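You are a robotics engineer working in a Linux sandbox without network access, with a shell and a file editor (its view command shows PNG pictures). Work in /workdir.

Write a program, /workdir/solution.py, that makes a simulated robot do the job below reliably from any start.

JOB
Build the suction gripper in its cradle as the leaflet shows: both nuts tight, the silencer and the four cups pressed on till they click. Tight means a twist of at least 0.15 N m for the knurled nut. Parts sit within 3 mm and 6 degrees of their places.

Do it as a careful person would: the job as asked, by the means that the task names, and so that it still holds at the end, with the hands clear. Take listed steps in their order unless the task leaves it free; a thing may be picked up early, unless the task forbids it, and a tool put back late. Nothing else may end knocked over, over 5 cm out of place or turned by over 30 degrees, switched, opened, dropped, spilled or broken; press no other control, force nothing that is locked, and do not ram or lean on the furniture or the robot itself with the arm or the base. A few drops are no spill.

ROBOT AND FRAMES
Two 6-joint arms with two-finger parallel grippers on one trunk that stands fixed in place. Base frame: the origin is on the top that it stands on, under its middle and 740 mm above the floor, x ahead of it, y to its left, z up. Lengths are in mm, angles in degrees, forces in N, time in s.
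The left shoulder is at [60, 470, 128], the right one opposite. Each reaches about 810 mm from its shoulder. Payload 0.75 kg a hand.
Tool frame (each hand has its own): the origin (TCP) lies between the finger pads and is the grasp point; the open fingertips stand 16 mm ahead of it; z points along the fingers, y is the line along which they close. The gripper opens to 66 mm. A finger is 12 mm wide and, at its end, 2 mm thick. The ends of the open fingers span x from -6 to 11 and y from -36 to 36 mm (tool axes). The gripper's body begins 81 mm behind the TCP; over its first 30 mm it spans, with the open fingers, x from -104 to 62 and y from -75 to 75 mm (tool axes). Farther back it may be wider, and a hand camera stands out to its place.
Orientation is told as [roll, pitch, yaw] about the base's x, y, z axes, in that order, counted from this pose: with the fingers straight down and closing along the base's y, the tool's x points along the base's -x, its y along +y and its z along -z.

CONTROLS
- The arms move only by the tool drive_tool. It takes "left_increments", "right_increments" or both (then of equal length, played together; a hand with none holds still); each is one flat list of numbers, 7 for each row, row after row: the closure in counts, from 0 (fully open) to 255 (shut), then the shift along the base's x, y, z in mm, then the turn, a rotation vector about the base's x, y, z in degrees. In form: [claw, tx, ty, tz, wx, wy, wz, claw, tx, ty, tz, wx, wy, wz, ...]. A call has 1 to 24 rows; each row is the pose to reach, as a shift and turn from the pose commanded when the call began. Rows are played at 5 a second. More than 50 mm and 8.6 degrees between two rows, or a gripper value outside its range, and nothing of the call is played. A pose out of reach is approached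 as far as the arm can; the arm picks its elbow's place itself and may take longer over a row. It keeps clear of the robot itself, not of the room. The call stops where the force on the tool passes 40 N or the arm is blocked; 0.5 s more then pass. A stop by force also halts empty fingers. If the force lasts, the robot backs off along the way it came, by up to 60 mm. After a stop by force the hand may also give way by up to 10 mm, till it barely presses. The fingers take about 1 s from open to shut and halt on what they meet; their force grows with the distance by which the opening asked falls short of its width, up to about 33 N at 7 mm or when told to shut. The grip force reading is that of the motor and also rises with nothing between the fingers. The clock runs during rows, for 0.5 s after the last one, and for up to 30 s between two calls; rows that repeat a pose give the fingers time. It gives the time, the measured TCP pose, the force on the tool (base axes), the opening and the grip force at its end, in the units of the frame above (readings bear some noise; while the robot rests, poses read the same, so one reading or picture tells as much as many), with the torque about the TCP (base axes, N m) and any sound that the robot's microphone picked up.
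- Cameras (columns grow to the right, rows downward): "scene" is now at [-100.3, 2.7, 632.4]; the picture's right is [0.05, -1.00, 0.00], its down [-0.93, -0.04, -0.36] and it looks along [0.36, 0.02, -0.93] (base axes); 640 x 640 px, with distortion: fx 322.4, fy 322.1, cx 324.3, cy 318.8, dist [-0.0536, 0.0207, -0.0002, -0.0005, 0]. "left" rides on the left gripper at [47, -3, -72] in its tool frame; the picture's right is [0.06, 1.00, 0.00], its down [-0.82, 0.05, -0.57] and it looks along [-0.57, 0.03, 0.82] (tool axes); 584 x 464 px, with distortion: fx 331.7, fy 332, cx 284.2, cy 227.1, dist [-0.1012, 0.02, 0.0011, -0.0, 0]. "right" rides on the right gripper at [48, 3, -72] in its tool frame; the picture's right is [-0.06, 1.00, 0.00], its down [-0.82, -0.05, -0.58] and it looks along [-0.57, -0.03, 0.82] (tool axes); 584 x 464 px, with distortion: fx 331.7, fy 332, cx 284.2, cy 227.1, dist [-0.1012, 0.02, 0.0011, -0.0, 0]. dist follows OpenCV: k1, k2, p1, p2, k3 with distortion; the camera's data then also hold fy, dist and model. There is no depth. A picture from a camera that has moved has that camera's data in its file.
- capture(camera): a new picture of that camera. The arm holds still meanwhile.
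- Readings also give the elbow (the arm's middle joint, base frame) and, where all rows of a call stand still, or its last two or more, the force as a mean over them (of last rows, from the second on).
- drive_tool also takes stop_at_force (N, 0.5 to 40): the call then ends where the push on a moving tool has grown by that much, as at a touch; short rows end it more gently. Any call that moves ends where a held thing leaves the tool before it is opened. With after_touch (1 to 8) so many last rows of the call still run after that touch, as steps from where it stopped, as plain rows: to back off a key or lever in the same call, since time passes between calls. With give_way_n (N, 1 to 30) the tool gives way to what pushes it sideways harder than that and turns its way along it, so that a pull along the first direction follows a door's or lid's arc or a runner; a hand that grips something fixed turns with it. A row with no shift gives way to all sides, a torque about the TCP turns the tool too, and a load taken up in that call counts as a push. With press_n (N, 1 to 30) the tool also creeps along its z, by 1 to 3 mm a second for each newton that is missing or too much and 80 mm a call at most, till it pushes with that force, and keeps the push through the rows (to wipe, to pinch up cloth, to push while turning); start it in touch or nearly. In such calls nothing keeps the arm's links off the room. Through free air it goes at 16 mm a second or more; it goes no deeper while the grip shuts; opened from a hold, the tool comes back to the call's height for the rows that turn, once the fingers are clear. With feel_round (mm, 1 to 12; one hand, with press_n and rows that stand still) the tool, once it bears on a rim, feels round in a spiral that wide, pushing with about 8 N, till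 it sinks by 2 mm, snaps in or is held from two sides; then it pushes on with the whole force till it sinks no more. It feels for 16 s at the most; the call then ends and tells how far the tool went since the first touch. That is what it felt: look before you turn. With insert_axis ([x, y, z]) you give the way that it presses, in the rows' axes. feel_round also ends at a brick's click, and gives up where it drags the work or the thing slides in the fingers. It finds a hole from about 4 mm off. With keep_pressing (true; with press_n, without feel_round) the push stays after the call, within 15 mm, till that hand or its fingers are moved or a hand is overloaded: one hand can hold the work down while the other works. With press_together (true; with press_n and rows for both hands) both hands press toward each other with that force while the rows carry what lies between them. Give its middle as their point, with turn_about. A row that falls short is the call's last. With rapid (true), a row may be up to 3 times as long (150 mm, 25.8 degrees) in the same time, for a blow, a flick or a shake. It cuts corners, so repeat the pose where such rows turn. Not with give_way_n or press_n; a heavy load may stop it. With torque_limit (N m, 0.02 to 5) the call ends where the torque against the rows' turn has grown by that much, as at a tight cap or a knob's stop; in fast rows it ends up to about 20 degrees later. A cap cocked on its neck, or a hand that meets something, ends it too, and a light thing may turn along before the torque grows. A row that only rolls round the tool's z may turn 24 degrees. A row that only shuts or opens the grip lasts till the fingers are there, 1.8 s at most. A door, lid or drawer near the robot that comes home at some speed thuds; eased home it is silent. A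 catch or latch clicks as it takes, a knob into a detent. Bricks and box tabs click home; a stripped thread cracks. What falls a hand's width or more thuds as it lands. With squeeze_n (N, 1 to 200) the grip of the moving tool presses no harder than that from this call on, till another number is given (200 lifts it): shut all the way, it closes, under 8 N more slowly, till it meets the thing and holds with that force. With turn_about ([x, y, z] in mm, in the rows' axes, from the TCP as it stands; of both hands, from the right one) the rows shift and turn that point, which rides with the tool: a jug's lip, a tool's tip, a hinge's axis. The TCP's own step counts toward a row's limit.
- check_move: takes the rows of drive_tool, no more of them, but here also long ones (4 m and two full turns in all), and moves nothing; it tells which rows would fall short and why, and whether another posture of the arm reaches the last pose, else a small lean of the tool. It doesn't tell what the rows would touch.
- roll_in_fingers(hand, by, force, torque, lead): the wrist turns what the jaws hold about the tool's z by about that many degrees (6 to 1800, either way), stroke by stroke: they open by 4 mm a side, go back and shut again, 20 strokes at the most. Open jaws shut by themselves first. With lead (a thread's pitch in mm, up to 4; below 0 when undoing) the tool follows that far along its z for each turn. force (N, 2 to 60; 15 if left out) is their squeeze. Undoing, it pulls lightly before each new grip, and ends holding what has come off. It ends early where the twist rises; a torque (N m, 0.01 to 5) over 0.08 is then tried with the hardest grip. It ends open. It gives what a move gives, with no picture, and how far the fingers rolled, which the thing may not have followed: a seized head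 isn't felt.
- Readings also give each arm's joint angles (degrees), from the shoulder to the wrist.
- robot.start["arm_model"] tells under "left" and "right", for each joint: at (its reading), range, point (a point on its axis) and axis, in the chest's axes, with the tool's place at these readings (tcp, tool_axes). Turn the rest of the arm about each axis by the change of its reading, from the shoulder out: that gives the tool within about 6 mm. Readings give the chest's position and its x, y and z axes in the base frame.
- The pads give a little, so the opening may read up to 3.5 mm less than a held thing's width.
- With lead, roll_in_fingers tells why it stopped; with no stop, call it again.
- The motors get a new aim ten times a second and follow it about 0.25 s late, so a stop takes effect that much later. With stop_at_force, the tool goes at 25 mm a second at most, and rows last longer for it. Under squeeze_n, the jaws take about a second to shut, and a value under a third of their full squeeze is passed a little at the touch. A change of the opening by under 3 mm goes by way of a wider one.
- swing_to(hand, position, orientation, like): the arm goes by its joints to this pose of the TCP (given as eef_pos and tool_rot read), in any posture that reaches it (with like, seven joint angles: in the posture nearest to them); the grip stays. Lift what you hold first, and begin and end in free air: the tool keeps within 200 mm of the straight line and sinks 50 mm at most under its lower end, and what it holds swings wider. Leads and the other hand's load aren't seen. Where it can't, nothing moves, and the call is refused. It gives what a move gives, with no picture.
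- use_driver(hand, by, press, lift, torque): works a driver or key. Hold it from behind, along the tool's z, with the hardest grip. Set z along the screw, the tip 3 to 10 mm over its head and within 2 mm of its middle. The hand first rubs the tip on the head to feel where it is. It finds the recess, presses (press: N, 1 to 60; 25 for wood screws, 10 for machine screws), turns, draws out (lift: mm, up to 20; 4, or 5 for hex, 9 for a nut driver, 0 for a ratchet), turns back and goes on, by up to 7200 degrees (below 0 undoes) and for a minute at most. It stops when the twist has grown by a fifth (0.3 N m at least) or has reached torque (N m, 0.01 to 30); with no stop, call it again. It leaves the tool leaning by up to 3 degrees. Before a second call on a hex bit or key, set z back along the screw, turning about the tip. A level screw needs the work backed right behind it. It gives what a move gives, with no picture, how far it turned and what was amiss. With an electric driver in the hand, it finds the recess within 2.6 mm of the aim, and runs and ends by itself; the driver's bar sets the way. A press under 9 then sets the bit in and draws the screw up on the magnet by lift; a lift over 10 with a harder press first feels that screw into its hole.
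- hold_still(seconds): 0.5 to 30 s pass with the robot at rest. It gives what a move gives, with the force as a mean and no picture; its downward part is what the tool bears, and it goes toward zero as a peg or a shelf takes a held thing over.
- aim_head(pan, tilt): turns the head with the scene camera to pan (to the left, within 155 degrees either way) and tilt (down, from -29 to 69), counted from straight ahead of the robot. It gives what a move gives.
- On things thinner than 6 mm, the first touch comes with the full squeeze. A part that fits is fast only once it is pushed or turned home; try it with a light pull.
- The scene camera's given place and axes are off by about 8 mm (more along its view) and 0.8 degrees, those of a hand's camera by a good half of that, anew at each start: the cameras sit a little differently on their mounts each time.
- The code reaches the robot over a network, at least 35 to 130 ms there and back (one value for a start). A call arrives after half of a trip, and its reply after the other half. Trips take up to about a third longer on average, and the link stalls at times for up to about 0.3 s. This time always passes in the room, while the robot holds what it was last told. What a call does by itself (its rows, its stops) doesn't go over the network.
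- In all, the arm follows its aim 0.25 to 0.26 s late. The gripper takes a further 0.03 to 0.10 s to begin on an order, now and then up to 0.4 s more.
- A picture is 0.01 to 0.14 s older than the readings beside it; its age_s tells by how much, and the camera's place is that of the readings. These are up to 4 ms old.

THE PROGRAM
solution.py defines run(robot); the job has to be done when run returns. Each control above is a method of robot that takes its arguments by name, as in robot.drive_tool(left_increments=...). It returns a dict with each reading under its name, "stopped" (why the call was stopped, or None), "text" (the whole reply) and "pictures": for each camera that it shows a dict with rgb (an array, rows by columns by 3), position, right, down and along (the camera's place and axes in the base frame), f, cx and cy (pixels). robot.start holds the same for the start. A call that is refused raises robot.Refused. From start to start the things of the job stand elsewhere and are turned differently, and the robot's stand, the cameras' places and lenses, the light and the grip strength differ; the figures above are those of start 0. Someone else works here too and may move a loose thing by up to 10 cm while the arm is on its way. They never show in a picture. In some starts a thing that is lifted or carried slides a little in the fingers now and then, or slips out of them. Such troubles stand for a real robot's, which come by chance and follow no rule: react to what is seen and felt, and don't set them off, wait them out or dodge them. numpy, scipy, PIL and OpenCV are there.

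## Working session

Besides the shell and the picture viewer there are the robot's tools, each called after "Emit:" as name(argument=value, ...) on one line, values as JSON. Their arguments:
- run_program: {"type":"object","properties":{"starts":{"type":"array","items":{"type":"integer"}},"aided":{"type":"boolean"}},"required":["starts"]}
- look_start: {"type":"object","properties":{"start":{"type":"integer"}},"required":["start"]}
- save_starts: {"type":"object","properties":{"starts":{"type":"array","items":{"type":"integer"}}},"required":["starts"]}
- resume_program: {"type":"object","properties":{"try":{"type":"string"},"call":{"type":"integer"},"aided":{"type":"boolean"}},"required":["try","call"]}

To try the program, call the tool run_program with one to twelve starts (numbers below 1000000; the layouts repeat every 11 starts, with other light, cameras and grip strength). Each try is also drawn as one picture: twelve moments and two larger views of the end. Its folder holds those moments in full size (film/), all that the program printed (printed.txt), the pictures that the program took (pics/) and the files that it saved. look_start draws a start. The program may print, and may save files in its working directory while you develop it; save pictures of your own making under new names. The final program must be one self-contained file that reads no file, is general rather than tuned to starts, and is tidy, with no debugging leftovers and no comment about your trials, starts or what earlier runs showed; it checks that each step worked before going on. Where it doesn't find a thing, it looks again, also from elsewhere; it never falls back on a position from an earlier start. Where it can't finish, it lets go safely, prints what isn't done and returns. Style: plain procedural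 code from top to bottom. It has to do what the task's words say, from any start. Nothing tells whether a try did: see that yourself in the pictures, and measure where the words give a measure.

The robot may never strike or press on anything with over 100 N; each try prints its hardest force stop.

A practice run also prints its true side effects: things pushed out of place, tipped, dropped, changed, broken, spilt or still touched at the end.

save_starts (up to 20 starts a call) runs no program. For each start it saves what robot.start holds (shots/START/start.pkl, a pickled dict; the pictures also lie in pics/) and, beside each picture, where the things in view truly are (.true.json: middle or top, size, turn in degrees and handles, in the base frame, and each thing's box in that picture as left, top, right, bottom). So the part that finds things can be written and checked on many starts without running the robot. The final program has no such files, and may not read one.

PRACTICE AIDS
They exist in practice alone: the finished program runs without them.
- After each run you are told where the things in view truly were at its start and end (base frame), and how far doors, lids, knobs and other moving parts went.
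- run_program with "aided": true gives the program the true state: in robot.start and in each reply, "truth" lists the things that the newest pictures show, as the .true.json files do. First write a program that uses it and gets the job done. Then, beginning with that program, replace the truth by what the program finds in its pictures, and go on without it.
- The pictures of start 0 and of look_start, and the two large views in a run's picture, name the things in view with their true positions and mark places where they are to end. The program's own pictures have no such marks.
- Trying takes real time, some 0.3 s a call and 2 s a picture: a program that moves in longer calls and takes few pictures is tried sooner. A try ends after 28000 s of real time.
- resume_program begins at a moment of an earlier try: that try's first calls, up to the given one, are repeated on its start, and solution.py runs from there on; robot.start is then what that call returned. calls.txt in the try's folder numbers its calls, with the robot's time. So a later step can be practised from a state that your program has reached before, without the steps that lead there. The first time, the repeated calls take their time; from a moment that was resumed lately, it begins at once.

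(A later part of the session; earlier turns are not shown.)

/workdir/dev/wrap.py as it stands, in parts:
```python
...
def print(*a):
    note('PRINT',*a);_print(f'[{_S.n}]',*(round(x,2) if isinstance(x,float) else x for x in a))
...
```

```bash
cd /workdir && cat src/70_task.py; cat dev/wrap.py dev/mk.sh dev/res.sh dev/n.sh; ls dev
```

```text
# ---------------------------------------------------------------- picking a part up

# For each part, in heights over its foot: its top, the fingertips, and the width that they meet; then, in heights
# over its seat: where it begins to slide on, and where the hand lets go. The fingers reach well down each part, in
# case it slides; for the plate that means letting it run down the stems the last bit.
PARTS = {"body": (55, 25.5, 54, 8, 0), "stem": (47, 15, 10, 9, 0), "plate": (6, -10, 54, 31, 13),
         "nut": (20, 3.5, 24, 8, 6), "silencer": (30, 9, 16, 8, 0), "cup": (24, 9, 24, 7.5, 0)}
PARTS = {kind: SimpleNamespace(**dict(zip(("height", "tips", "width", "mouth", "release"), sizes))) for kind, sizes in PARTS.items()}
TIP_MIDDLE = 3.9
UPRIGHT_REACH = 520.0


def loose(job, kind):
    return [thing for thing in job.things if thing.kind == kind and not thing.fitted]


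def fitted(job, kind):
    return [thing for thing in job.things if thing.kind == kind and thing.fitted]


def reach_to(arm, at):
    return norm(at[:2, 3] - arm.shoulder[:2])


def arm_for(job, at):
    return min(job.arms, key=lambda arm: reach_to(arm, at))


def seat_of(job, place):
    return where(job, place.carrier) @ pose(place.seat)


def tools_for(arm, kind, at, hold):
    """The poses of the tool that has a part at that pose; the hold is the tool's pose in the part's frame."""
    easy = wrap(easy_yaw(arm, at) - yaw_of(at @ hold))
    spins = easy + steps(135, 15) if kind in PROFILES else [180 * round(easy / 180)]
    return [at @ level(0, 0, 0, spin) @ hold for spin in spins]


def holds_for(job, arm, thing, place):
    """The ways to hold a part, more or less leaning, in which the arm can reach its seat with it."""
    seat = seat_of(job, place)
    for lean in (22, 32) if reach_to(arm, seat) > UPRIGHT_REACH else (0, -15, 22):
        hold = hand_down(0, 0, PARTS[thing.kind].tips, 0) @ twist([0, 0, 0, 0, -lean, 0]) @ pose((-TIP_MIDDLE, 0, -FINGERTIP))
        if roomiest(job, arm, tools_for(arm, thing.kind, seat, hold), FULL_OPENING, thing) is not None:
            yield hold


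def choose_grip(job, arm, thing, place):
    """The pose of the tool, in the part's frame, in which to pick it up."""
    at = where(job, thing)
    for hold in holds_for(job, arm, thing, place):
        tool = roomiest(job, arm, tools_for(arm, thing.kind, at, hold), PARTS[thing.kind].width + 14, thing)
        if tool is not None:
            return inverse(at) @ tool
    raise Trouble(f"no grip on the {thing.kind} is in reach")


def expect(job, arm, thing):
    """Make sure of a thing by a close look, or else strike it off."""
    if not look(job, arm, arm, thing)[1]:
        if not thing.fitted:
            job.misses.append(where(job, thing)[:2, 3])
            forget(job, thing)
        raise Trouble(f"the {thing.kind} is not where it was seen")


def study(job, arm, thing):
    """Look at a long thing from several sides, which also shows how the arm's readings are off."""
    for ahead, height, swing in ((55, 170, 10), (40, 150, 60), (50, 150, -15)):
        at = where(job, thing)
        yaw = easy_yaw(arm, at) + swing * arm.sign
        travel(job, arm, hand_down(*at[:2, 3], height, yaw) @ pose((ahead, 0, 0)))
        expect(job, arm, thing)


def has_hold(arm, kind):
    return abs(arm.opening - PARTS[kind].width + 1) < 3.5


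def check_held(job, arm, *others):
    """Look at the part in the fingers, in which it may have slid, and at other things in the same picture."""
    if not (has_hold(arm, arm.held.kind) and look(job, arm, arm.held, *others)[0]):
        raise Trouble(f"the {arm.held.kind} is not held as it should be")


def fetch(job, arm, thing, place):
    part = PARTS[thing.kind]
    arm.claw = claw_for(FULL_OPENING)
    for move, distance in ((travel, 65), (glide, 0)):
        grip = choose_grip(job, arm, thing, place)
        move(job, arm, raised(where(job, thing) @ grip, part.height - part.tips + 10) @ pose((0, 0, -distance)))
        expect(job, arm, thing)
        arm.claw = claw_for(part.width + 14)
    glide(job, arm, where(job, thing) @ grip, 8)
    settle(job, arm, joints_for(job, arm, where(job, thing) @ grip), [0.7, 0.7, 0.7, 0.6, 0.6, 1])
    look(job, arm, thing)
    before = where(job, thing)
    set_fingers(job, arm, 0)
    if not has_hold(arm, thing.kind):
        forget(job, thing)
        raise Trouble(f"the fingers missed the {thing.kind}")
    # The pads centre the part and square it up.
    tool = where(job, arm)
    local = inverse(tool) @ before
    middle = apply(local, (0, 0, part.height / 2))
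    pitch = np.degrees(np.arctan2(-local[0, 2], -local[2, 2]))
    pivot = tool @ twist([middle[0], 0, middle[2], 0, pitch, 0]) @ pose(axes=FINGERS_DOWN)
    believe(job, thing, pivot @ pose((0, 0, -part.height / 2)), [0.5, 0.4, 0.5, 0.7, 2, thing.kind not in PROFILES], arm, pivot)
    arm.held, thing.sunk = thing, 0
    glide(job, arm, raised(tool, 14), 3)
    glide(job, arm, raised(tool, 50))
    check_held(job, arm)


# ---------------------------------------------------------------- setting a part on its seat

SNAPPING = ("silencer", "cup")
TIGHT_READING = 0.3


def landmarks(job, place):
    """The things by which a hand camera can tell where a seat is."""
    plates = fitted(job, "plate")
    return plates if plates and place.carrier.kind == "body" else plates + [place.carrier]


def tool_for_seat(job, arm, place, height):
    """The pose of the tool that brings the held part that high over its seat with the least turn."""
    at, now = seat_of(job, place), where(job, arm.held)
    spin = wrap(yaw_of(now) - yaw_of(at))
    spin = spin if place.kind in PROFILES else 180 * round(spin / 180)
    return at @ level(0, 0, height, spin) @ inverse(now) @ where(job, arm)


def height_over(job, thing, place):
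    return (inverse(seat_of(job, place)) @ where(job, thing))[2, 3]


def carry(job, arm, place):
    part, hold = PARTS[place.kind], inverse(where(job, arm.held)) @ where(job, arm)
    tool = roomiest(job, arm, tools_for(arm, place.kind, seat_of(job, place), hold), part.width + 10, arm.held)
    if tool is None:
        raise Trouble(f"the seat of the {place.kind} is out of reach")
    travel(job, arm, within_reach(arm, raised(tool, part.mouth + 24)))
    check_held(job, arm, *landmarks(job, place))


def enter(job, arm, place):
    """Line the held part up just over its seat's mouth and lower it in, by the shoulder alone so that it keeps its line."""
    thing, part = arm.held, PARTS[place.kind]
    for height in (11, 3.5, 3.5, 3.5):
        goal = tool_for_seat(job, arm, place, part.mouth)
        mouth = joints_for(job, arm, goal)
        foot = (inverse(where(job, arm)) @ where(job, thing))[:3, 3]
        up = np.eye(6)[1] / jacobian(arm, mouth, foot)[2, 1]
        if height_over(job, thing, place) - part.mouth > height + 3:
            follow(job, arm, straight_path(arm, arm.joints, mouth + height * up, 4))
        if height < 5:
            settle(job, arm, mouth + height * up, [0.35, 0.35, 1.2, 0.8, 0.8, 3 if thing.kind in PROFILES else 0.3], foot)
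            check_held(job, arm)
            if norm(difference(tool_for_seat(job, arm, place, part.mouth), goal)[:2]) < 0.4:
                break
    way = height_over(job, thing, place) - part.mouth + 5
    follow(job, arm, np.linspace(arm.joints, arm.joints - way * up, 8), free=False)


def has_caught(job, arm):
    """Whether the held nut's thread has caught, so that a light nudge to the side doesn't move the hand."""
    start = arm.joints
    nudge = 4 * np.eye(6)[0] / norm(jacobian(arm, start)[:3, 0])
    follow(job, arm, np.linspace(start, start + nudge, 3), free=False)
    share = (arm.joints - start)[0] / nudge[0]
    note("CAUGHT", share)
    play(job, arm, [start] * 2)
    return share < 0.6


def push_home(job, arm, place):
    """Push the held part down, a little harder each time, and tell whether it has gone home."""
    release = PARTS[place.kind].release
    goal = tool_for_seat(job, arm, place, release)
    if height_over(job, arm.held, place) > release + 1:
        glide(job, arm, raised(goal, -2), 2, free=False)
    for beyond in range(6, 30, 4):
        down = height_over(job, arm.held, place) < release + 1.2
        note("LEFT", height_over(job, arm.held, place) - release, arm.force, job.heard)
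        if place.kind in SNAPPING:
            if "snap" in job.heard or "click" in job.heard:
                return True
        elif down:
            return place.kind != "nut" or has_caught(job, arm)
        if arm.force[2] > (22 if place.kind in SNAPPING else 10):
            break
        play(job, arm, [joints_for(job, arm, raised(goal, -beyond))] * 3)
    return False


def insert(job, arm, place):
    job.heard = ""
    for _ in range(3):
        enter(job, arm, place)
        if push_home(job, arm, place):
            return
        relax(job, arm)
        check_held(job, arm)
        if push_home(job, arm, place):
            return
        print(place.kind, "did not go home")
        relax(job, arm)
        glide(job, arm, within_reach(arm, tool_for_seat(job, arm, place, PARTS[place.kind].mouth + 24)), 6)
        check_held(job, arm, *landmarks(job, place))
    raise Trouble(f"the {place.kind} does not go home")


def back_off(job, arm):
    glide(job, arm, within_reach(arm, raised(where(job, arm), 45)), 10)


def let_go(job, arm, place):
    thing = arm.held
    relax(job, arm)
    set_fingers(job, arm, PARTS[thing.kind].width + 10)
    at = raised(seat_of(job, place), PARTS["nut"].release if thing.kind == "nut" else 0)
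    believe(job, thing, at, [0.4, 0.4, 0.5, 0.5, 0.5, 0 if thing.kind in PROFILES else 0.3], place.carrier)
    arm.held, place.part, thing.fitted, thing.sunk = None, thing, True, BORE_DEPTH - 0.25 if thing.kind == "stem" else 0.0
    back_off(job, arm)


def tighten(job, arm):
    """Turn the gripped nut on in small steps and tell whether the twist came to show that it is tight."""
    for yaw in wrap(yaw_of(forward(arm, arm.aim))) - np.arange(3, 50, 3):
        roll_to(job, arm, yaw)
        if arm.twist >= TIGHT_READING:
            return True
    return False


def screw_down(job, arm, place):
    """Run the nut down stroke by stroke till it is snug, then grip it anew and tighten it."""
    def grip(yaw):
        return hand_down(*apply(seat_of(job, place), (0, 0, FINGERTIP + 8)), yaw)

    easy = easy_yaw(arm, seat_of(job, place))
    arm.claw = claw_for(PARTS["nut"].width + 12)
    travel(job, arm, raised(grip(easy), 40))
    if not look(job, arm, arm, *landmarks(job, place), place.part)[-1]:
        raise Trouble("the nut is not on its stud")
    roll_freely(job, arm, -140)
    roll_freely(job, arm, 140)
    glide(job, arm, grip(yaw_of(where(job, arm))), 8)
    snug = False
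    for _ in range(20):
        settle(job, arm, joints_for(job, arm, grip(yaw_of(where(job, arm)))), [0.7, 0.7, 1.5, 1, 1, 3])
        set_fingers(job, arm, 0, squeeze_n=200 if snug else 20)
        if not has_hold(arm, "nut"):
            raise Trouble("the fingers missed the nut on its stud")
        if snug:
            tight, snug = tighten(job, arm), False
            relax(job, arm)
        else:
            tight, snug = False, roll_to(job, arm, -140, torque_limit=0.1)
            job.mean[place.part.slot[2]] -= np.clip(height_over(job, place.part, place), 0, 0.6)
            add_doubt(job, place.part.slot, [0, 0, 0.4, 0, 0, 0])
        set_fingers(job, arm, PARTS["nut"].width + 12, squeeze_n=200)
        if tight:
            back_off(job, arm)
            return
        roll_freely(job, arm, easy + 20 if snug else 140)
    raise Trouble("the nut does not come tight")


# ---------------------------------------------------------------- the whole job

# The leaflet's steps: the kind of part, the kind of thing that carries it, and the seats of its foot on that.
STEPS = [("body", "cradle", [(0, 0, CRADLE_BED - BODY_UNDERSIDE)]),
         ("stem", "body", [(x, y, BODY_TOP - BORE_DEPTH) for x, y in BORES]),
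         ("plate", "body", [(0, 0, BODY_TOP)]),
         ("nut", "body", [(x, y, BODY_TOP + PLATE_THICKNESS) for x, y in STUDS]),
         ("silencer", "body", [(0, 0, BODY_TOP + PLATE_THICKNESS + 1)]),
         ("cup", "stem", [(0, 0, 39.4)])]


def search(job, kind):
    park(job)
    survey(job, job.robot.capture(camera="scene")["pictures"]["scene"])
    if not loose(job, kind):
        raise Trouble(f"no loose {kind} is to be seen")


def fit_part(job, place):
    arm = next((arm for arm in job.arms if arm.held), None)
    if place.part is None:
        if arm is None:
            arm = arm_for(job, where(job, loose(job, place.kind)[0]))
            thing = max(loose(job, place.kind), key=lambda thing: reach_to(arm, where(job, thing)))
            park(job, but=arm)
            if not arm.studied:
                if place.kind == "body":
                    study(job, arm, thing)
                study(job, arm, landmarks(job, place)[0])
                arm.studied = True
            fetch(job, arm, thing, place)
        carry(job, arm, place)
        insert(job, arm, place)
        let_go(job, arm, place)
    if place.kind == "nut":
        if arm is None or reach_to(arm, seat_of(job, place)) > UPRIGHT_REACH:
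            arm = arm_for(job, seat_of(job, place))
            park(job, but=arm)
        screw_down(job, arm, place)
    if not look(job, arm, place.part)[0] or abs(height_over(job, place.part, place)) > 1.5:
        print("NOT SEEN SEATED", place.kind)
    place.done = True


def recover(job):
    for arm in job.arms:
        if arm.held and not has_hold(arm, arm.held.kind):
            forget(job, arm.held)
            arm.held = None
        if where(job, arm)[2, 3] < 150:
            relax(job, arm)
            if not arm.held:
                set_fingers(job, arm, max(arm.opening + 12, 30), squeeze_n=200)
            back_off(job, arm)


def build(job):
    for kind, carrier_kind, seats in STEPS:
        if not any(place.kind == kind for place in job.places):
            job.places += [SimpleNamespace(kind=kind, carrier=carrier, seat=seat, part=None, done=False)
                           for carrier in job.things if carrier.kind == carrier_kind for seat in seats]
        while places := [place for place in job.places if place.kind == kind and not place.done]:
            try:
                if len(loose(job, kind)) < sum(place.part is None for place in places):
                    search(job, kind)
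                arm = arm_for(job, where(job, (loose(job, kind) or fitted(job, kind))[0]))
                fit_part(job, max(places, key=lambda place: (place.part is not None, reach_to(arm, seat_of(job, place)))))
            except Trouble as trouble:
                print("TROUBLE", kind, str(trouble)[:70])
                job.troubles += 1
                if job.troubles > 3:
                    return
                recover(job)
    park(job)
    print("DONE")


def run(robot):
    job = make_job(robot)
    job.troubles = 0
    survey(job, robot.start["pictures"]["scene"])
    for thing in loose(job, "cradle"):
        thing.fitted = True
    park(job)
    for arm in job.arms:
        look(job, arm, arm)
    build(job)




# ======== development wrapper
import pickle as _pk, time as _tm, os as _os, sys as _sys, traceback as _tb
np.set_printoptions(precision=2, suppress=True, linewidth=190)
_N={'gripper body':'body','retaining plate':'plate','cup stem':'stem','suction cup':'cup','knurled nut':'nut','exhaust silencer':'silencer'}
_S=SimpleNamespace(n=0,log=[],truth=None,job=None,out='.',f=None,draw=True,t=0)
_print=print
def note(*a):
    _S.f.write(f'[{_S.n}] '+' '.join(str(round(x,2)) if isinstance(x,float) else str(x) for x in a)+'\n');_S.f.flush()
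def print(*a):
    note('PRINT',*a);_print(f'[{_S.n}]',*(round(x,2) if isinstance(x,float) else x for x in a))
def _stack():
    f=_sys._getframe(2);o=[]
    while f and f.f_code.co_name!='run':
        if not f.f_code.co_name.startswith(('_','<')): o+=[f.f_code.co_name]*(f.f_code.co_name not in('build','fit_part','play','follow',*o))
        f=f.f_back
    return '/'.join(o[::-1])
class _Proxy:
    def __init__(s,r): s._r=r;s.start=r.start;s.Refused=r.Refused
    def __getattr__(s,name):
        def _call(**k):
            try: o=getattr(s._r,name)(**k)
            except s.Refused as e:
                _S.log.append((name,k,str(e)));_S.n+=1;note('REFUSED',name,e);raise
            _S.n+=1
            c=dict(o);c['pictures']={n:{**p,'rgb':cv2.imencode('.png',p['rgb'])[1]} for n,p in o.get('pictures',{}).items()}
            _S.log.append((name,k,c));_S.t=o.get('time_s',_S.t)
            if name=='capture': _S.truth=o.get('truth')
            elif name=='check_move': note('   ',_stack(),o['text'][:150])
            else:
                h=k.get('hand') or ('left' if 'left_increments' in k else 'right')
                extra={a:b for a,b in o.items() if not a.startswith(('left','right','chest','head')) and a not in('text','pictures','truth','time_s','stops so far') and b is not None}
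                if h+'_eef_pos' in o: note('   ',_stack(),h[0],o[h+'_eef_pos'],o[h+'_tool_rot'],'F',o[h+'_wrist_force'],'T',o[h+'_ft_torque'][2],'w',o[h+'_width'],o[h+'_grasp_force'],{a:b for a,b in k.items() if 'incr' not in a} or '',extra or '')
            return o
        return _call
def _overlay(job,view,thing,txt,W=300):
    e=visible_edges(job,view,thing,job.mean)
    rgb=(255*(view.picture['rgb'][:,:,::-1]/255.)**.7).astype(np.uint8)
    P=e.pixels;c=(P.min(0)+P.max(0))/2 if len(P) else np.array([292,232])
    need=np.ptp(P,axis=0).max()+50 if len(P) else 584
    z=W/max(need,110);o=c-W/z/2
    im=cv2.warpAffine(rgb,np.array([[z,0,-o[0]*z],[0,z,-o[1]*z]]),(W,W),flags=cv2.INTER_CUBIC)
    if len(P):
        off,cl=nearest_edges(view,e,2.)
        for p,a,b in zip((P-o)*z,off,cl): cv2.circle(im,tuple(np.rint(p*8).astype(int).tolist()),7,(0,255,0) if abs(a)<.9 and b>.2 else (255,0,255),-1,cv2.LINE_AA,3)
    cv2.putText(im,txt,(3,14),0,.5,(0,255,255),1);return im
_recognise=recognise
def recognise(job,view,thing,*a,**k):
    _S.job=job;before=where(job,thing);t0=_tm.process_time()
    ok=_recognise(job,view,thing,*a,**k);dt=_tm.process_time()-t0
    share=fit_edges(job,view,thing,job.mean,2)[2];at=where(job,thing);txt=''
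    if thing.kind=='arm': txt=f'{job.mean[thing.slot]} {job.mean[thing.mount_slot]}'
    else:
        txt=f'at {at[:3,3]} yaw {yaw_of(at):.1f} tilt {tilt_of(at):.1f} moved {difference(at,before)} slot {job.mean[thing.slot]}'
        T=[t for t in _S.truth or [] if _N.get(t['name'])==thing.kind]
        if T:
            c=apply(at,(0,0,PARTS[thing.kind].height/2));t=min(T,key=lambda t:norm(t['centre']-c));txt+=f" ERR {c-t['centre']} t{t['tilt']} y{t['yaw']:.0f}"
    note('SEE',thing.kind,'ok' if ok else 'MISS',f'{share:.2f}',txt,f'{dt:.1f}s')
    if _S.draw and (thing.kind!='arm' or not ok):
        cv2.imwrite(f'{_S.out}/ov/{_S.n:04d}_{thing.kind}.jpg',_overlay(job,view,thing,f"{_S.n} {thing.kind} {share:.2f}{'' if ok else ' MISS'}"))
    return ok
_settle=settle
def settle(job,arm,target,tolerance,point=(0,0,FINGERTIP)):
    n=_S.n;r=_settle(job,arm,target,tolerance,point);note('SETTLE',_S.n-n,jacobian(arm,arm.joints,point)@(target-arm.joints));return r
_fit_part=fit_part
def fit_part(job,place,*a):
    kind=place.kind
    r=job.robot;job.robot=None;_pk.dump(job,open(f'{_S.out}/ck_{_S.n:04d}_{kind}.pkl','wb'));job.robot=r
    note('STEP',kind);return _fit_part(job,place,*a)
_run=run
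def run(robot):
    _os.makedirs(_S.out+'/ov',exist_ok=True);_S.f=open(_S.out+'/notes.txt','w');t0=_tm.time()
    try: _run(_Proxy(robot))
    except Exception: note(_tb.format_exc());_print("CRASH",_tb.format_exc()[-150:])
    finally:
        _print('calls',_S.n,'robot s',_S.t,'real s',round(_tm.time()-t0))
        if _S.out=='.': _pk.dump((robot.start,_S.log),open('log.pkl','wb'))
#!/bin/bash
cd /workdir; cat src/*.py $@ dev/wrap.py > solution.py; python3 -c "import solution"
#!/bin/bash
# usage: res.sh checkpoint 'python statements'
cd /workdir; python3 - "$@" > tmp/res.py <<'P'
import sys,base64,zlib
print(f'''
def run(robot):
    import base64,zlib
    job=_pk.loads(zlib.decompress(base64.b64decode({base64.b64encode(zlib.compress(open(sys.argv[1],'rb').read()))!r})))
    job.robot=robot;take_readings(job,robot.start)
    for t in job.things: t.shape=SHAPES[t.kind]
    {sys.argv[2]}
''')
P
dev/mk.sh tmp/res.py
#!/bin/bash
# n.sh run from to [width]
awk -F'[][]' -v a=$2 -v b=$3 '$2>=a && $2<=b' /workdir/runs/$1/notes.txt | grep -v -e 'every row' -e 'SEE arm ok' | sed -e 's/  */ /g' -e 's/, /,/g' -e "s/stopped in row/row/; s/; the commanded.*//; s/ moved \[[^]]*\]//; s/'//g" | cut -c1-${4:-190}
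c1.py
c2.py
c3.py
c4.py
c5.py
c6.py
c7.py
c8.py
dry.py
e_fric.py
e_noise.py
f1.py
f2.py
g1.py
l1.py
m1.py
mk.sh
mont.py
n.sh
off.py
plot.py
replay.py
res.sh
s1.py
slides.py
t1.py
v0.py
wrap.py
xkin.py
xlib.py
```

```bash
cd /workdir && ls runs | tail -15; grep -n -e STEP -e PRINT runs/018_start32/notes.txt | head -30; grep -e 'SEE stem' runs/018_start32/notes.txt | sed -e 's/  */ /g' | cut -c1-200 | head -60
```

```text
017_start18
017_start19
017_start20
017_start21
018_start22
018_start23
018_start24
018_start25
018_start26
018_start27
018_start28
018_start29
018_start30
018_start31
018_start32
5:[4] STEP body
59:[45] STEP stem
123:[95] STEP stem
165:[130] STEP stem
217:[175] STEP stem
255:[206] STEP plate
298:[242] PRINT NOT SEEN SEATED plate
299:[242] STEP nut
472:[395] PRINT NOT SEEN SEATED nut
473:[395] STEP nut
528:[437] PRINT nut did not go home
562:[464] PRINT nut did not go home
596:[491] PRINT nut did not go home
601:[494] PRINT TROUBLE nut the nut does not go home
604:[496] STEP nut
610:[500] PRINT TROUBLE nut the nut is not held as it should be
613:[502] STEP nut
635:[517] PRINT nut did not go home
656:[531] PRINT nut did not go home
678:[546] PRINT nut did not go home
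683:[549] PRINT TROUBLE nut the nut does not go home
686:[551] STEP nut
711:[569] PRINT nut did not go home
804:[645] PRINT TROUBLE nut the fingers missed the nut on its stud
[59] SEE stem ok 0.75 at [ 55.35 -100.89 6. ] yaw 0.0 tilt 0.6 moved [ 5.64 -1.09 -0. 0.61 -0.08 0. ] slot [ 9.35 -0.89 -0. 0.61 -0.08 0. ] ERR [ 4.32 -0.14 -0.5 ] t0 y-95 0.3s
[63] SEE stem ok 0.72 at [ 55.76 -100.37 5.99] yaw 0.0 tilt 0.8 moved [ 0.4 0.57 -0.01 0.13 -0.33 -0. ] slot [ 9.76 -0.37 -0.01 0.74 -0.4 0. ] ERR [ 4.59 0.33 -0.52] t0 y-95 0.2s
[66] SEE stem ok 0.74 at [ 56.06 -98.98 5.96] yaw 0.0 tilt 0.8 moved [ 0.3 1.39 -0.03 0.04 0.14 0. ] slot [10.06 1.02 -0.04 0.78 -0.27 0. ] ERR [ 4.96 1.7 -0.54] t0 y-95 0.2s
[70] SEE stem ok 0.67 at [ 56.81 -99.12 55.25] yaw 75.5 tilt 0.6 moved [-0.03 -0.06 0.32 -1. 0.51 -0.01] slot [ 0.39 -0.09 0.32 0.24 1.09 0. ] ERR [ 4.74 1.12 -0.25] t0 y-95 0.9s
[76] SEE stem ok 0.50 at [159.55 118.44 75.75] yaw 80.5 tilt 0.2 moved [-0. 0.06 -0.13 -0.14 0.02 -0. ] slot [ 0.5 -0.07 0.2 0.24 1.24 0. ] ERR [7.47 0.51 0.25] t0 y-90 0.7s
[84] SEE stem ok 0.58 at [159. 118.55 52.57] yaw 80.3 tilt 4.3 moved [ 0.33 1.36 -2.23 -4.38 0.77 -0.03] slot [ 3.66 -0.16 -2.16 0.27 5.69 0. ] ERR [ 7.2 3.29 -3. ] t1 y-90 0.7s
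[86] SEE stem ok 0.65 at [158.64 117.03 55.31] yaw 80.2 tilt 0.1 moved [-0.06 -0.17 0.13 0.11 0. 0. ] slot [ 3.45 -0.14 -2.01 0.3 5.59 0. ] ERR [ 7.61 2.99 -2.19] t5 y-90 0.7s
[95] SEE stem ok 0.78 at [159. 116.63 42.62] yaw 89.5 tilt 0.7 moved [ 0.09 0.18 -0.26 0.89 -0.14 0.01] slot [ 0.23 -0.12 -0.3 -0.13 -0.84 0. ] ERR [ 6.85 -1.64 0.12] t0 y-90 0.3s
[99] SEE stem ok 0.80 at [ 50.59 -145.16 6. ] yaw -0.0 tilt 0.5 moved [ 2.85 -5.66 -0. 0.28 0.4 0. ] slot [10.59 -5.16 -0. 0.28 0.4 0. ] ERR [ 3.75 0.72 -0.5 ] t0 y-95 0.3s
[103] SEE stem ok 0.73 at [ 51.36 -144.67 5.99] yaw 0.0 tilt 0.3 moved [ 0.76 0.52 -0. 0.02 -0.44 -0. ] slot [11.36 -4.67 -0.01 0.29 -0.03 0. ] ERR [ 4.35 1.21 -0.51] t0 y-95 0.3s
[108] SEE stem ok 0.63 at [ 51.92 -143.98 5.96] yaw 0.0 tilt 0.5 moved [ 0.56 0.7 -0.03 0.12 -0.27 -0. ] slot [11.92 -3.98 -0.04 0.42 -0.3 0. ] ERR [ 4.8 1.85 -0.54] t0 y-95 0.2s
[112] SEE stem ok 0.64 at [ 51.4 -144.46 54.51] yaw -268.2 tilt 1.0 moved [ 0.13 -0.2 -0.14 -0.88 -0.35 -0. ] slot [ 0.16 0. -0.14 -0.32 0.89 0. ] ERR [4.21 1.88 0.01] t0 y-94 1.1s
[118] SEE stem ok 0.65 at [124.17 116.52 72.91] yaw 83.6 tilt 0.7 moved [-0.02 -0.01 -0.16 -0.5 0.13 -0. ] slot [ 0.37 -0.01 -0.28 -0.24 1.4 0. ] ERR [7.06 0.78 0.41] t0 y-102 0.7s
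[124] SEE stem ok 0.59 at [124.88 117.7 55.83] yaw 83.6 tilt 0.7 moved [-0.01 0.05 -0.11 -0.17 0.07 -0. ] slot [ 0.48 -0.02 -0.39 -0.19 1.59 0. ] ERR [ 7.64 1.51 -0.67] t2 y-103 0.7s
[130] SEE stem ok 0.74 at [124.63 117.28 42.64] yaw 89.6 tilt 0.9 moved [ 0.01 0.09 -0.33 0.92 0.01 0.01] slot [ 0.13 -0.03 -0.33 0.04 -0.89 0. ] ERR [ 7.47 -1.06 0.14] t0 y-104 0.3s
[135] SEE stem ok 0.80 at [ 47.43 -191.93 6. ] yaw 0.0 tilt 0.8 moved [ 1.01 -6.4 0. 0.49 -0.64 0. ] slot [11.43 -7.93 0. 0.49 -0.64 0. ] ERR [ 4.17 0.87 -0.5 ] t0 y-95 0.1s
[139] SEE stem ok 0.79 at [ 47.54 -192.13 6.02] yaw 0.0 tilt 0.7 moved [ 0.12 -0.2 0.02 -0.02 0.17 0. ] slot [11.54 -8.13 0.02 0.47 -0.46 0. ] ERR [ 4.35 0.68 -0.48] t0 y-95 0.1s
[142] SEE stem ok 0.65 at [ 47.52 -192.07 6.02] yaw 0.0 tilt 0.7 moved [-0.02 0.06 -0. 0.08 0.07 0. ] slot [11.52 -8.07 0.02 0.55 -0.4 0. ] ERR [ 4.36 0.7 -0.48] t0 y-95 0.1s
[146] SEE stem ok 0.73 at [ 47.23 -188.54 43.65] yaw -267.5 tilt 20.3 moved [ -0.06 4.72 -12.07 19.95 1.54 0.13] slot [ -3.39 -0.35 -13.51 0.72 -19.99 0. ] ERR [ 3.72 -2.69 -12.31] t0 y-98 1.0s
[152] SEE stem ok 0.71 at [157.42 -17.96 76.26] yaw 77.5 tilt 0.2 moved [-0.14 -0.28 0.14 -0.4 0.27 -0.04] slot [ -3.54 -0.35 -13.42 0.9 -19.54 0. ] ERR [ 4.33 -8.97 -10.24] t20 y-113 0.8s
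[169] SEE stem ok 0.83 at [157.87 -18.94 54.29] yaw 77.4 tilt 0.9 moved [ 0.19 -0.48 -2.03 -0.8 -0.21 0.05] slot [ -3.04 -0.44 -15.39 0.51 -18.81 0. ] ERR [ 4.57 -8.16 -12.21] t19 y-113 0.6s
[175] SEE stem ok 0.65 at [158.42 -19.12 43.48] yaw 89.6 tilt 0.4 moved [ 0.06 0.18 0.2 -0.31 0.59 -0.01] slot [ 0.14 -0.05 0.18 0.55 0.3 0. ] ERR [ 4.51 -18.98 9.98] t90 y177 0.1s
[180] SEE stem ok 0.86 at [ 43.78 -238.5 6. ] yaw 0.0 tilt 0.9 moved [ 0.25 -5.52 0. 0.76 -0.53 0. ] slot [ 11.78 -10.5 0. 0.76 -0.53 0. ] ERR [ 3.57 0.19 -0.5 ] t0 y-95 0.1s
[184] SEE stem ok 0.81 at [ 43.49 -239. 6.02] yaw 0.0 tilt 0.7 moved [-0.3 -0.48 0.01 -0.08 0.23 0. ] slot [ 11.49 -11. 0.02 0.68 -0.3 0. ] ERR [ 3.37 -0.28 -0.49] t0 y-95 0.1s
[187] SEE stem ok 0.65 at [ 43.5 -239.09 6.02] yaw 0.0 tilt 0.8 moved [ 0.02 -0.08 0. 0.03 -0.02 -0. ] slot [ 11.5 -11.09 0.02 0.71 -0.31 0. ] ERR [ 3.38 -0.38 -0.49] t0 y-95 0.1s
[191] SEE stem ok 0.56 at [ 43.59 -241.19 54.77] yaw -265.8 tilt 0.5 moved [ 0.12 -0.38 -0.28 -0.68 -0.16 -0.01] slot [-0.1 -0.05 -0.27 -0.11 0.69 0. ] ERR [ 3.4 -0.18 -0.73] t0 y-94 1.2s
[197] SEE stem ok 0.62 at [123.91 -18.1 77.56] yaw 82.0 tilt 0.7 moved [-0.02 0.06 -0.11 0.04 0.04 0. ] slot [-0.05 -0.04 -0.38 -0.06 0.66 0. ] ERR [ 5.69 -1.26 0.06] t0 y-106 1.0s
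[200] SEE stem ok 0.58 at [122.84 -18.53 55.99] yaw 82.1 tilt 0.5 moved [-0. 0.02 -0.08 -0.05 0.01 -0. ] slot [-0.01 -0.03 -0.45 -0.06 0.71 0. ] ERR [ 5.7 -0.66 0.49] t0 y-107 0.9s
[206] SEE stem ok 0.78 at [123.09 -19.04 43.19] yaw 89.5 tilt 0.5 moved [-0.04 0.13 0.02 0.49 0.05 -0. ] slot [ 0.14 0. 0.04 0.05 -0.47 0. ] ERR [ 5.97 -1.19 0.69] t0 y-106 0.3s
```

```bash
cd /workdir && cat dev/mont.py; cd runs/018_start32; python3 ../../dev/mont.py 4 1 $PWD/ov/0070_stem.jpg $PWD/ov/0076_stem.jpg $PWD/ov/0084_stem.jpg $PWD/ov/0086_stem.jpg $PWD/ov/0146_stem.jpg $PWD/ov/0152_stem.jpg $PWD/ov/0169_stem.jpg $PWD/ov/0175_stem.jpg 2>&1 | tail -1; cd /workdir;  python3 dev/mont.py 4 1 runs/018_start32/ov/{0070,0076,0084,0086,0146,0152,0169,0175}_stem.jpg; dev/n.sh 018_start32 140 175 170
```

```text
import sys,cv2,numpy as np
def mont(ims,cols=3,out='/workdir/tmp/a.png',sc=1):
    h=max(i.shape[0] for i in ims);w=max(i.shape[1] for i in ims)
    rows=-(-len(ims)//cols)
    M=np.zeros((rows*h,cols*w,3),np.uint8)
    for k,i in enumerate(ims): M[k//cols*h:k//cols*h+i.shape[0],k%cols*w:k%cols*w+i.shape[1]]=i
    if sc!=1: M=cv2.resize(M,None,fx=sc,fy=sc,interpolation=cv2.INTER_AREA if sc<1 else cv2.INTER_CUBIC)
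    cv2.imwrite(out,M)
if __name__=='__main__':
    cols=int(sys.argv[1]);sc=float(sys.argv[2]);ims=[]
    for f in sys.argv[3:]:
        i=cv2.imread(f);cv2.putText(i,f.split('/')[-1][:-4],(4,16),0,0.55,(0,255,255),1);ims.append(i)
    mont(ims,cols,sc=sc)
[140] fetch/glide/drive r [43.8,-189.1,36.2] [-1.2,-0.4,92.7] F [-0.9,2.5,1.2] T 0.04 w 23.5 0.0 
[141] fetch/settle/drive r [45.0,-188.9,36.1] [-1.2,-0.4,92.5] F [-0.8,5.4,-0.1] T 0.02 w 23.5 0.0 
[141] SETTLE 1 [-0.23 -0.24 -0.05 -0.06 -0.01 -0.29]
[142] SEE stem ok 0.65 at [ 47.52 -192.07 6.02] yaw 0.0 tilt 0.7 slot [11.52 -8.07 0.02 0.55 -0.4 0. ] ERR [ 4.36 0.7 -0.48] t0 y-95 0.1s
[143] fetch/set_fingers/drive r [45.1,-189.0,36.1] [-1.2,-0.4,92.3] F [-0.5,2.5,0.1] T 0.09 w 8.6 33.0 
[144] fetch/glide/drive r [45.3,-191.5,49.4] [-1.2,-0.1,92.1] F [-0.2,-4.0,-2.2] T 0.04 w 8.6 33.2 
[145] fetch/glide/drive r [44.9,-190.0,85.7] [-1.2,-0.2,91.8] F [0.4,-1.8,-3.0] T -0.01 w 8.6 33.2 
[146] SEE stem ok 0.73 at [ 47.23 -188.54 43.65] yaw -267.5 tilt 20.3 slot [ -3.39 -0.35 -13.51 0.72 -19.99 0. ] ERR [ 3.72 -2.69 -12.31] t0 y-98 1.0s
[148] carry/travel/glide/drive r [46.0,-188.9,152.9] [-1.3,0.0,91.4] F [0.0,2.4,-1.3] T 0.05 w 8.6 32.8 
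[149] carry/travel/glide/drive r [128.3,-217.9,156.3] [-1.1,-0.5,91.5] F [-0.1,3.5,2.9] T -0.02 w 8.6 33.1 
[150] carry/travel/glide/drive r [156.8,-3.8,145.9] [-3.2,20.8,75.8] F [0.5,2.3,0.0] T -0.01 w 8.6 32.8 
[151] carry/travel/glide/drive r [154.7,-3.3,115.4] [-2.9,19.5,75.9] F [0.9,3.9,-1.1] T 0.01 w 8.6 33.4 
[152] SEE stem ok 0.71 at [157.42 -17.96 76.26] yaw 77.5 tilt 0.2 slot [ -3.54 -0.35 -13.42 0.9 -19.54 0. ] ERR [ 4.33 -8.97 -10.24] t20 y-113 0.8s
[152] SEE body ok 0.87 at [141.58 48.82 12.14] yaw 89.6 tilt 0.4 slot [-0.02 -0.5 0.05 -0.39 0.16 -0.06] ERR [ 6.4 -1.17 0.64] t0 y-90 0.1s
[153] insert/enter/drive r [155.0,-4.8,103.8] [-3.0,18.3,75.7] F [-0.3,-1.7,-1.9] T 0.04 w 8.6 33.1 
[154] insert/enter/drive r [155.1,-4.8,97.0] [-3.0,18.9,75.7] F [0.0,0.9,0.1] T -0.02 w 8.6 33.0 
[155] insert/enter/settle/drive r [154.6,-5.3,93.2] [-3.0,19.5,75.7] F [-2.4,-10.1,-3.7] T -0.02 w 8.6 32.9 
[156] insert/enter/settle/drive r [155.4,-3.5,92.3] [-3.0,18.9,76.1] F [2.9,10.3,-0.2] T 0.01 w 8.6 32.7 
[157] insert/enter/settle/drive r [154.9,-5.1,95.3] [-3.0,19.1,76.1] F [2.3,14.2,1.6] T -0.06 w 8.6 32.6 
[158] insert/enter/settle/drive r [154.9,-5.2,95.3] [-3.0,19.1,76.0] F [1.9,13.7,0.3] T -0.04 w 8.6 33.1 
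[159] insert/enter/settle/drive r [155.3,-5.2,95.3] [-3.2,19.0,75.6] F [1.0,3.4,-0.4] T 0.05 w 8.6 32.4 
[160] insert/enter/settle/drive r [155.4,-5.1,93.5] [-3.0,18.9,76.2] F [-0.7,-0.3,-2.2] T 0.01 w 8.6 33.0 
[161] insert/enter/settle/drive r [154.9,-5.8,96.4] [-2.8,18.6,76.3] F [-0.3,-0.1,-1.8] T 0.01 w 8.6 33.0 
[162] insert/enter/settle/drive r [154.8,-5.5,93.1] [-3.0,18.7,75.9] F [1.7,12.0,1.1] T -0.01 w 8.6 33.2 
[163] insert/enter/settle/drive r [155.1,-4.9,94.9] [-3.0,18.3,75.9] F [1.7,11.9,1.5] T -0.02 w 8.6 33.2 
[164] insert/enter/settle/drive r [155.4,-6.2,95.4] [-3.1,18.6,76.1] F [-1.7,-3.9,-1.5] T 0.0 w 8.6 32.8 
[165] insert/enter/settle/drive r [155.5,-4.6,94.9] [-3.0,18.1,76.1] F [-0.5,-3.8,-1.4] T -0.03 w 8.6 32.8 
[166] insert/enter/settle/drive r [155.5,-4.6,94.8] [-3.0,18.1,76.1] F [1.6,8.4,0.7] T 0.02 w 8.6 32.7 
[167] insert/enter/settle/drive r [154.8,-6.0,95.5] [-2.9,18.5,76.1] F [-1.3,-4.3,-2.5] T -0.01 w 8.6 33.4 
[168] insert/enter/settle/drive r [154.5,-4.8,95.3] [-2.8,18.2,76.0] F [-0.6,-5.2,-2.1] T 0.0 w 8.6 32.9 
[168] SETTLE 14 [ 0.73 -0.24 -0.53 -0.94 0.03 -0.2 ]
[169] SEE stem ok 0.83 at [157.87 -18.94 54.29] yaw 77.4 tilt 0.9 slot [ -3.04 -0.44 -15.39 0.51 -18.81 0. ] ERR [ 4.57 -8.16 -12.21] t19 y-113 0.6s
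[170] insert/enter/drive r [154.3,-6.0,86.1] [-2.8,19.6,75.9] F [-1.5,-9.1,-4.2] T 0.02 w 8.6 33.2 
[171] insert/push_home/glide/drive r [155.8,-3.8,82.7] [-2.5,18.7,76.1] F [1.9,9.5,1.1] T 0.03 w 8.6 33.3 
[171] LEFT -1.49 [1.9 9.5 1.1] 
[172] let_go/relax/drive r [155.7,-4.1,82.8] [-2.5,18.7,76.1] F [-1.5,-8.1,-2.4] T 0.01 w 8.6 32.7 
[173] let_go/set_fingers/drive r [155.9,-3.7,82.0] [-2.5,18.6,76.1] F [-0.4,-2.7,-1.0] T 0.01 w 19.6 0.1 
[174] let_go/back_off/glide/drive r [155.9,-2.9,124.9] [-2.5,18.7,75.9] F [0.3,4.6,0.1] T 0.04 w 19.6 0.1 
[175] SEE stem ok 0.65 at [158.42 -19.12 43.48] yaw 89.6 tilt 0.4 slot [ 0.14 -0.05 0.18 0.55 0.3 0. ] ERR [ 4.51 -18.98 9.98] t90 y177 0.1s
[175] STEP stem
```

View /workdir/tmp/a.png

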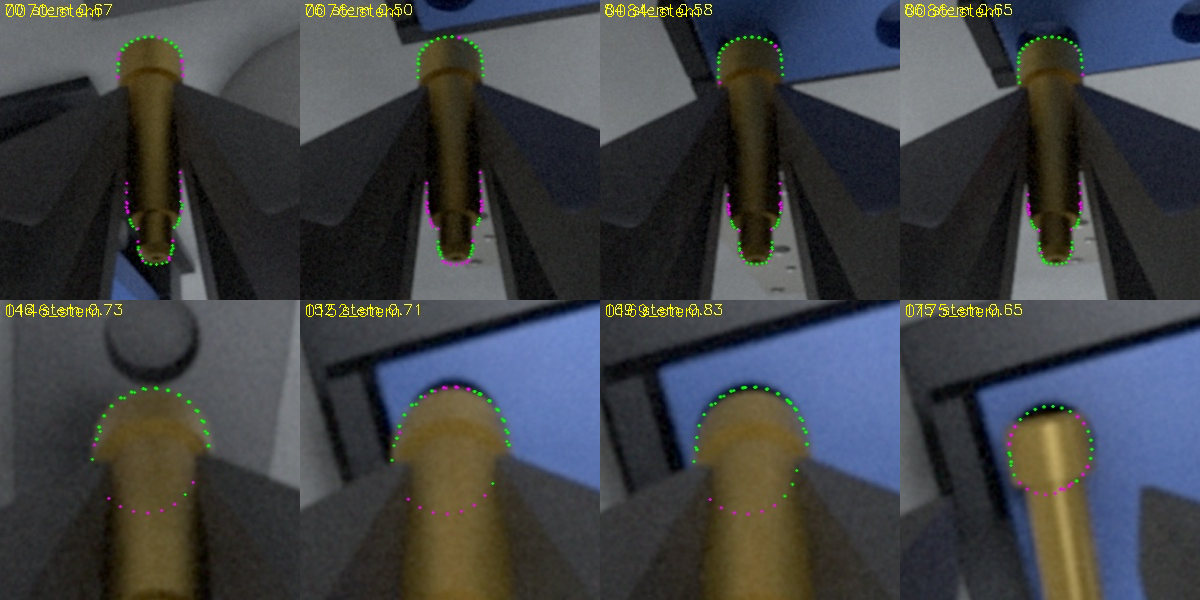

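```bash
cd /workdir && cat dev/replay.py dev/off.py dev/slides.py; ls runs/018_start32 | head -30; ls runs | sed 's/_.*//' | uniq -c; df -h /workdir | tail -1; du -sh runs; free -g | head -2
```

```text
# replays a logged try and keeps a snapshot of the belief before and after each recognise call
import sys,pickle,importlib.util,copy,cv2,os
def replay(run):
    d=f'/workdir/runs/{run}'
    if os.path.exists(f'/workdir/tmp/snap_{run}.pkl'): return pickle.load(open(f'/workdir/tmp/snap_{run}.pkl','rb'))
    sp=importlib.util.spec_from_file_location('S',d+'/solution.py');S=importlib.util.module_from_spec(sp);sp.loader.exec_module(S)
    start,log=pickle.load(open(d+'/log.pkl','rb'));snaps=[]
    class End(BaseException): pass
    class R:
        class Refused(Exception): pass
        i=0
        def __getattr__(s,name):
            def f(**k):
                if s.i>=len(log) or log[s.i][0]!=name: raise End()
                o=log[s.i][2];s.i+=1
                if isinstance(o,str): raise s.Refused(o)
                if name=='capture': R.pic=o
                return {**o,'pictures':{n:{**p,'rgb':cv2.imdecode(p['rgb'],1)} for n,p in o['pictures'].items()}}
            return f
    r=R();r.start=start
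    def rec(job,view,thing,*a,**k):
        rb=job.robot;job.robot=None;memo={id(t.shape):None for t in job.things+[view.arm]};memo={k:0 for k in memo};memo[id(job.fixtures)]=0
        j,arm,th=copy.deepcopy((job,view.arm,thing),memo);job.robot=rb
        ok=S._recognise(job,view,thing,*a,**k)
        snaps.append(dict(n=r.i,job=j,arm=arm,thing=th,ok=ok,after=job.mean.copy(),reply=R.pic,run=run));return ok
    S._S.out='/workdir/tmp/dry';S.recognise=rec;S.note=lambda *a:0;S.print=lambda *a:0
    try: S._run(r)
    except (End,Exception) as e: print('replay ended',r.i,'of',len(log),repr(e))
    pickle.dump(snaps,open(f'/workdir/tmp/snap_{run}.pkl','wb'));return snaps
# offline helpers: load the sources, replay logged pictures
import pickle,json,sys,glob,time
sys.path.insert(0,'/workdir/dev')
from mont import mont
exec(compile(''.join(open(f).read() for f in sorted(glob.glob('/workdir/src/*.py'))),'/workdir/tmp/all.py','exec'))
open('/workdir/tmp/all.py','w').write(''.join(open(f).read() for f in sorted(glob.glob('/workdir/src/*.py'))))
np.set_printoptions(precision=2,suppress=True,linewidth=170)
class Fake:
    def __init__(s,start): s.start=start
    def capture(s,camera): return s.shot
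def shots(run):
    L=pickle.load(open(f'/workdir/runs/{run}/log.pkl','rb'));out=[]
    for n,k,o in L:
        if 'left_eef_pos' in o: last=o
        if n.startswith('capture') and k['camera']!='scene': out.append((n[8:],k['camera'],last,o))
    return L[0][2],out
def setview(job,shot):
    tag,h,last,o=shot;take_readings(job,last);job.robot.shot=o;arm=job.arms[h=='right'];reset_unknowns(job,arm.noise_slot,READING_NOISE);return take_view(job,arm)
def overlay(job,view,things,state=None,z=3,size=130,gam=.7):
    state=job.mean if state is None else state
    E=[visible_edges(job,view,t,state) for t in things]
    rgb=(255*(view.picture['rgb'][:,:,::-1]/255.)**gam).astype(np.uint8)
    P=np.vstack([e.pixels for e in E]);c=(P.min(0)+P.max(0))/2 if len(P) else np.array([292,200])
    need=np.ptp(P,axis=0).max()+30 if len(P) else 460
    z=min(z*size/max(need,size*.7),5);W=int(size*3);o=c-W/z/2
    im=cv2.warpAffine(rgb,np.array([[z,0,-o[0]*z],[0,z,-o[1]*z]]),(W,W),flags=cv2.INTER_CUBIC)
    for e in E:
        if not len(e.cues): continue
        off,cl=nearest_edges(view,e,2.)
        for p,a,b in zip((e.pixels-o)*z,off,cl): cv2.circle(im,tuple(np.rint(p*8).astype(int).tolist()),7,(0,255,0) if abs(a)<.9 and b>.2 else (255,0,255),-1,cv2.LINE_AA,3)
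    return im
from replay import replay
def revive(s):
    job=s['job']
    for t in job.things+[s['thing']]:
        if t.kind!='arm': t.shape=SHAPES[t.kind]
    job.robot=Fake(None);job.robot.shot={'pictures':{n:{**p,'rgb':cv2.imdecode(p['rgb'],1)} for n,p in s['reply']['pictures'].items()}}
    return job,take_view(job,s['arm']),s['thing']
def fitshape(obs,make,p0,prior,rounds=3,names=None,reach0=4):
    """obs: (job,view,thing,state). Fits shape parameters with a small free pose per view."""
    from scipy.spatial import cKDTree
    p=np.array(p0,float);prior=np.array(prior,float)*np.ones(len(p));states=[o[3].copy() for o in obs]
    for reach in np.geomspace(reach0,2,rounds):
        H=np.diag(1/prior**2);g=H@(p0-p);sh=make(p);shs=[make(p+.04*e) for e in np.eye(len(p))];ms=[];back=[]
        for (job,view,th,s0),st in zip(obs,states):
            th.shape=sh;e=visible_edges(job,view,th,st)
            if len(e.cues)<10: back.append(None);continue
            off,cl=nearest_edges(view,e,reach);A=[]
            for s in shs:
                th.shape=s;f=visible_edges(job,view,th,st);dd,ii=cKDTree(f.points).query(e.points)
                A.append(np.where(dd<.12,((f.pixels[ii]-e.pixels)*e.normals).sum(1)/.04,0))
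            th.shape=sh;A=np.array(A).T;B=np.einsum('nc,nck->nk',e.normals,pixel_slopes(job,view,e,st))[:,th.slot]
            w=cl/(1+(off/(reach/3))**2)*2;P=np.diag(1/np.array([.4,.4,.15,.2,.2,.4] if th.carrier is None else [.4,.4,.25,.6,.8,.4])**2)
            Hb=B.T*w@B+P;gb=B.T*w@off+P@(s0-st)[th.slot];C=A.T*w@B
            H+=A.T*w@A-C@np.linalg.solve(Hb,C.T);g+=A.T*w@off-C@np.linalg.solve(Hb,gb);back.append((Hb,gb,C));ms.append(np.mean((abs(off)<.7)&(cl>.2)))
        d=np.linalg.solve(H,g);p+=d
        for o,st,b in zip(obs,states,back):
            if b: st[o[2].slot]+=np.linalg.solve(b[0],b[1]-b[2].T@d)
        print(p,'met',np.mean(ms).round(2))
    print('sd',np.sqrt(np.diag(inverse(H))));sh=make(p)
    for o in obs: o[2].shape=sh
    return p,[overlay(o[0],o[1],[o[2]],st) for o,st in zip(obs,states)]
import sys,re,numpy as np
np.set_printoptions(precision=1,suppress=True)
for run in sys.argv[1:]:
    held=False;out=[];S=[]
    for l in open(f'{run}/notes.txt'):
        if 'STEP' in l: kind=l.split()[-1]
        if 'fetch/set_fingers' in l: held=True;S=[]
        if held and ('let_go' in l or 'TROUBLE' in l):
            held=False
            if S:
                S=np.array(S);d=(S[-1,1:]-S[0,1:])[[0,2,4]];f=S[0,1:][[0,2,4]]
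                out.append(f'{kind[:2]}{S[:,0].min():.2f}'+(f'D{d}' if abs(d).max()>.9 else '')+(f'F{f}' if abs(f[:2]).max()>1.2 or abs(f[2])>3 else ''))
        m=re.search(r'SEE (\w+) \w+ ([\d.]+).*slot \[([^]]*)\]',l)
        if held and m and m[1]==kind: S.append([float(m[2]),*map(float,m[3].split())])
    print(run[-7:],*out)
calls.txt
ck_0004_body.pkl
ck_0045_stem.pkl
ck_0095_stem.pkl
ck_0130_stem.pkl
ck_0175_stem.pkl
ck_0206_plate.pkl
ck_0242_nut.pkl
ck_0395_nut.pkl
ck_0496_nut.pkl
ck_0502_nut.pkl
ck_0551_nut.pkl
film
film.png
log.pkl
notes.txt
ov
pics
printed.txt
solution.py
      1 002
      1 003
      1 004
      4 005
      1 006
      1 008
      1 009
      1 010
      2 011
      1 012
      1 013
      1 014
      1 015
      1 016
     11 017
     11 018
/dev/vda        252G  3.9G   78G   5% /
2.1G	runs
               total        used        free      shared  buff/cache   available
Mem:               3           0           3           0           0           3
```

```bash
cd /workdir && python3 - <<'P'
import pickle
s,l=pickle.load(open('runs/018_start32/log.pkl','rb'))
c=l[145]
print(c[0]);
for t in c[2]['truth']: print(t)
P
```

```text
capture
{'name': 'gripper body', 'centre': [135.0, 50.0, 39.0], 'size': [160.0, 54.0, 55.0], 'yaw': -90.0, 'tilt': 0, 'foot_top_z': [12.0, 67.0]}
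{'name': 'retaining plate', 'centre': [171.0, 297.0, 19.0], 'size': [160.0, 54.0, 6.0], 'yaw': -86.0, 'tilt': 0, 'foot_top_z': [16.0, 22.0]}
{'name': 'cup stem', 'centre': [152.0, 118.0, 66.0], 'size': [14.0, 14.0, 47.0], 'yaw': -90.0, 'tilt': 0, 'foot_top_z': [42.0, 89.0]}
{'name': 'cup stem', 'centre': [117.0, 118.0, 66.0], 'size': [14.0, 14.0, 47.0], 'yaw': -104.0, 'tilt': 0, 'foot_top_z': [42.0, 89.0]}
{'name': 'cup stem', 'centre': [44.0, -194.0, 78.0], 'size': [14.0, 14.0, 47.0], 'yaw': -98.0, 'tilt': 0, 'foot_top_z': [55.0, 102.0]}
{'name': 'cup stem', 'centre': [40.0, -239.0, 30.0], 'size': [14.0, 14.0, 47.0], 'yaw': -95.0, 'tilt': 0, 'foot_top_z': [6.0, 53.0]}
{'name': 'suction cup', 'centre': [116.0, -162.0, 20.0], 'size': [25.0, 25.0, 24.0], 'yaw': -82.0, 'tilt': 0, 'foot_top_z': [8.0, 32.0]}
{'name': 'suction cup', 'centre': [122.0, -210.0, 20.0], 'size': [25.0, 25.0, 24.0], 'yaw': -82.0, 'tilt': 0, 'foot_top_z': [8.0, 32.0]}
{'name': 'suction cup', 'centre': [129.0, -257.0, 20.0], 'size': [25.0, 25.0, 24.0], 'yaw': -82.0, 'tilt': 0, 'foot_top_z': [8.0, 32.0]}
{'name': 'suction cup', 'centre': [135.0, -305.0, 20.0], 'size': [25.0, 25.0, 24.0], 'yaw': -82.0, 'tilt': 0, 'foot_top_z': [8.0, 32.0]}
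{'name': 'knurled nut', 'centre': [151.0, -104.0, 10.0], 'size': [24.0, 24.0, 20.0], 'yaw': -91.0, 'tilt': 0, 'foot_top_z': [0.0, 20.0]}
{'name': 'knurled nut', 'centre': [225.0, -213.0, 10.0], 'size': [24.0, 24.0, 20.0], 'yaw': -87.0, 'tilt': 0, 'foot_top_z': [0.0, 20.0]}
{'name': 'exhaust silencer', 'centre': [241.0, -275.0, 15.0], 'size': [18.0, 18.0, 30.0], 'yaw': -63.0, 'tilt': 0, 'foot_top_z': [0.0, 30.0]}
{'name': 'stem holder', 'centre': [45.0, -172.0, 8.0], 'size': [175.0, 44.0, 15.0], 'yaw': -95.0, 'tilt': 0, 'foot_top_z': [0.0, 15.0]}
{'name': 'cup holder', 'centre': [126.0, -234.0, 7.0], 'size': [180.0, 40.0, 14.0], 'yaw': -82.0, 'tilt': 0, 'foot_top_z': [0.0, 14.0]}
{'name': 'black antistatic tote', 'centre': [500.0, 480.0, 28.0], 'size': [200.0, 140.0, 55.0], 'yaw': -92.0, 'tilt': 0, 'foot_top_z': [0.0, 55.0]}
```

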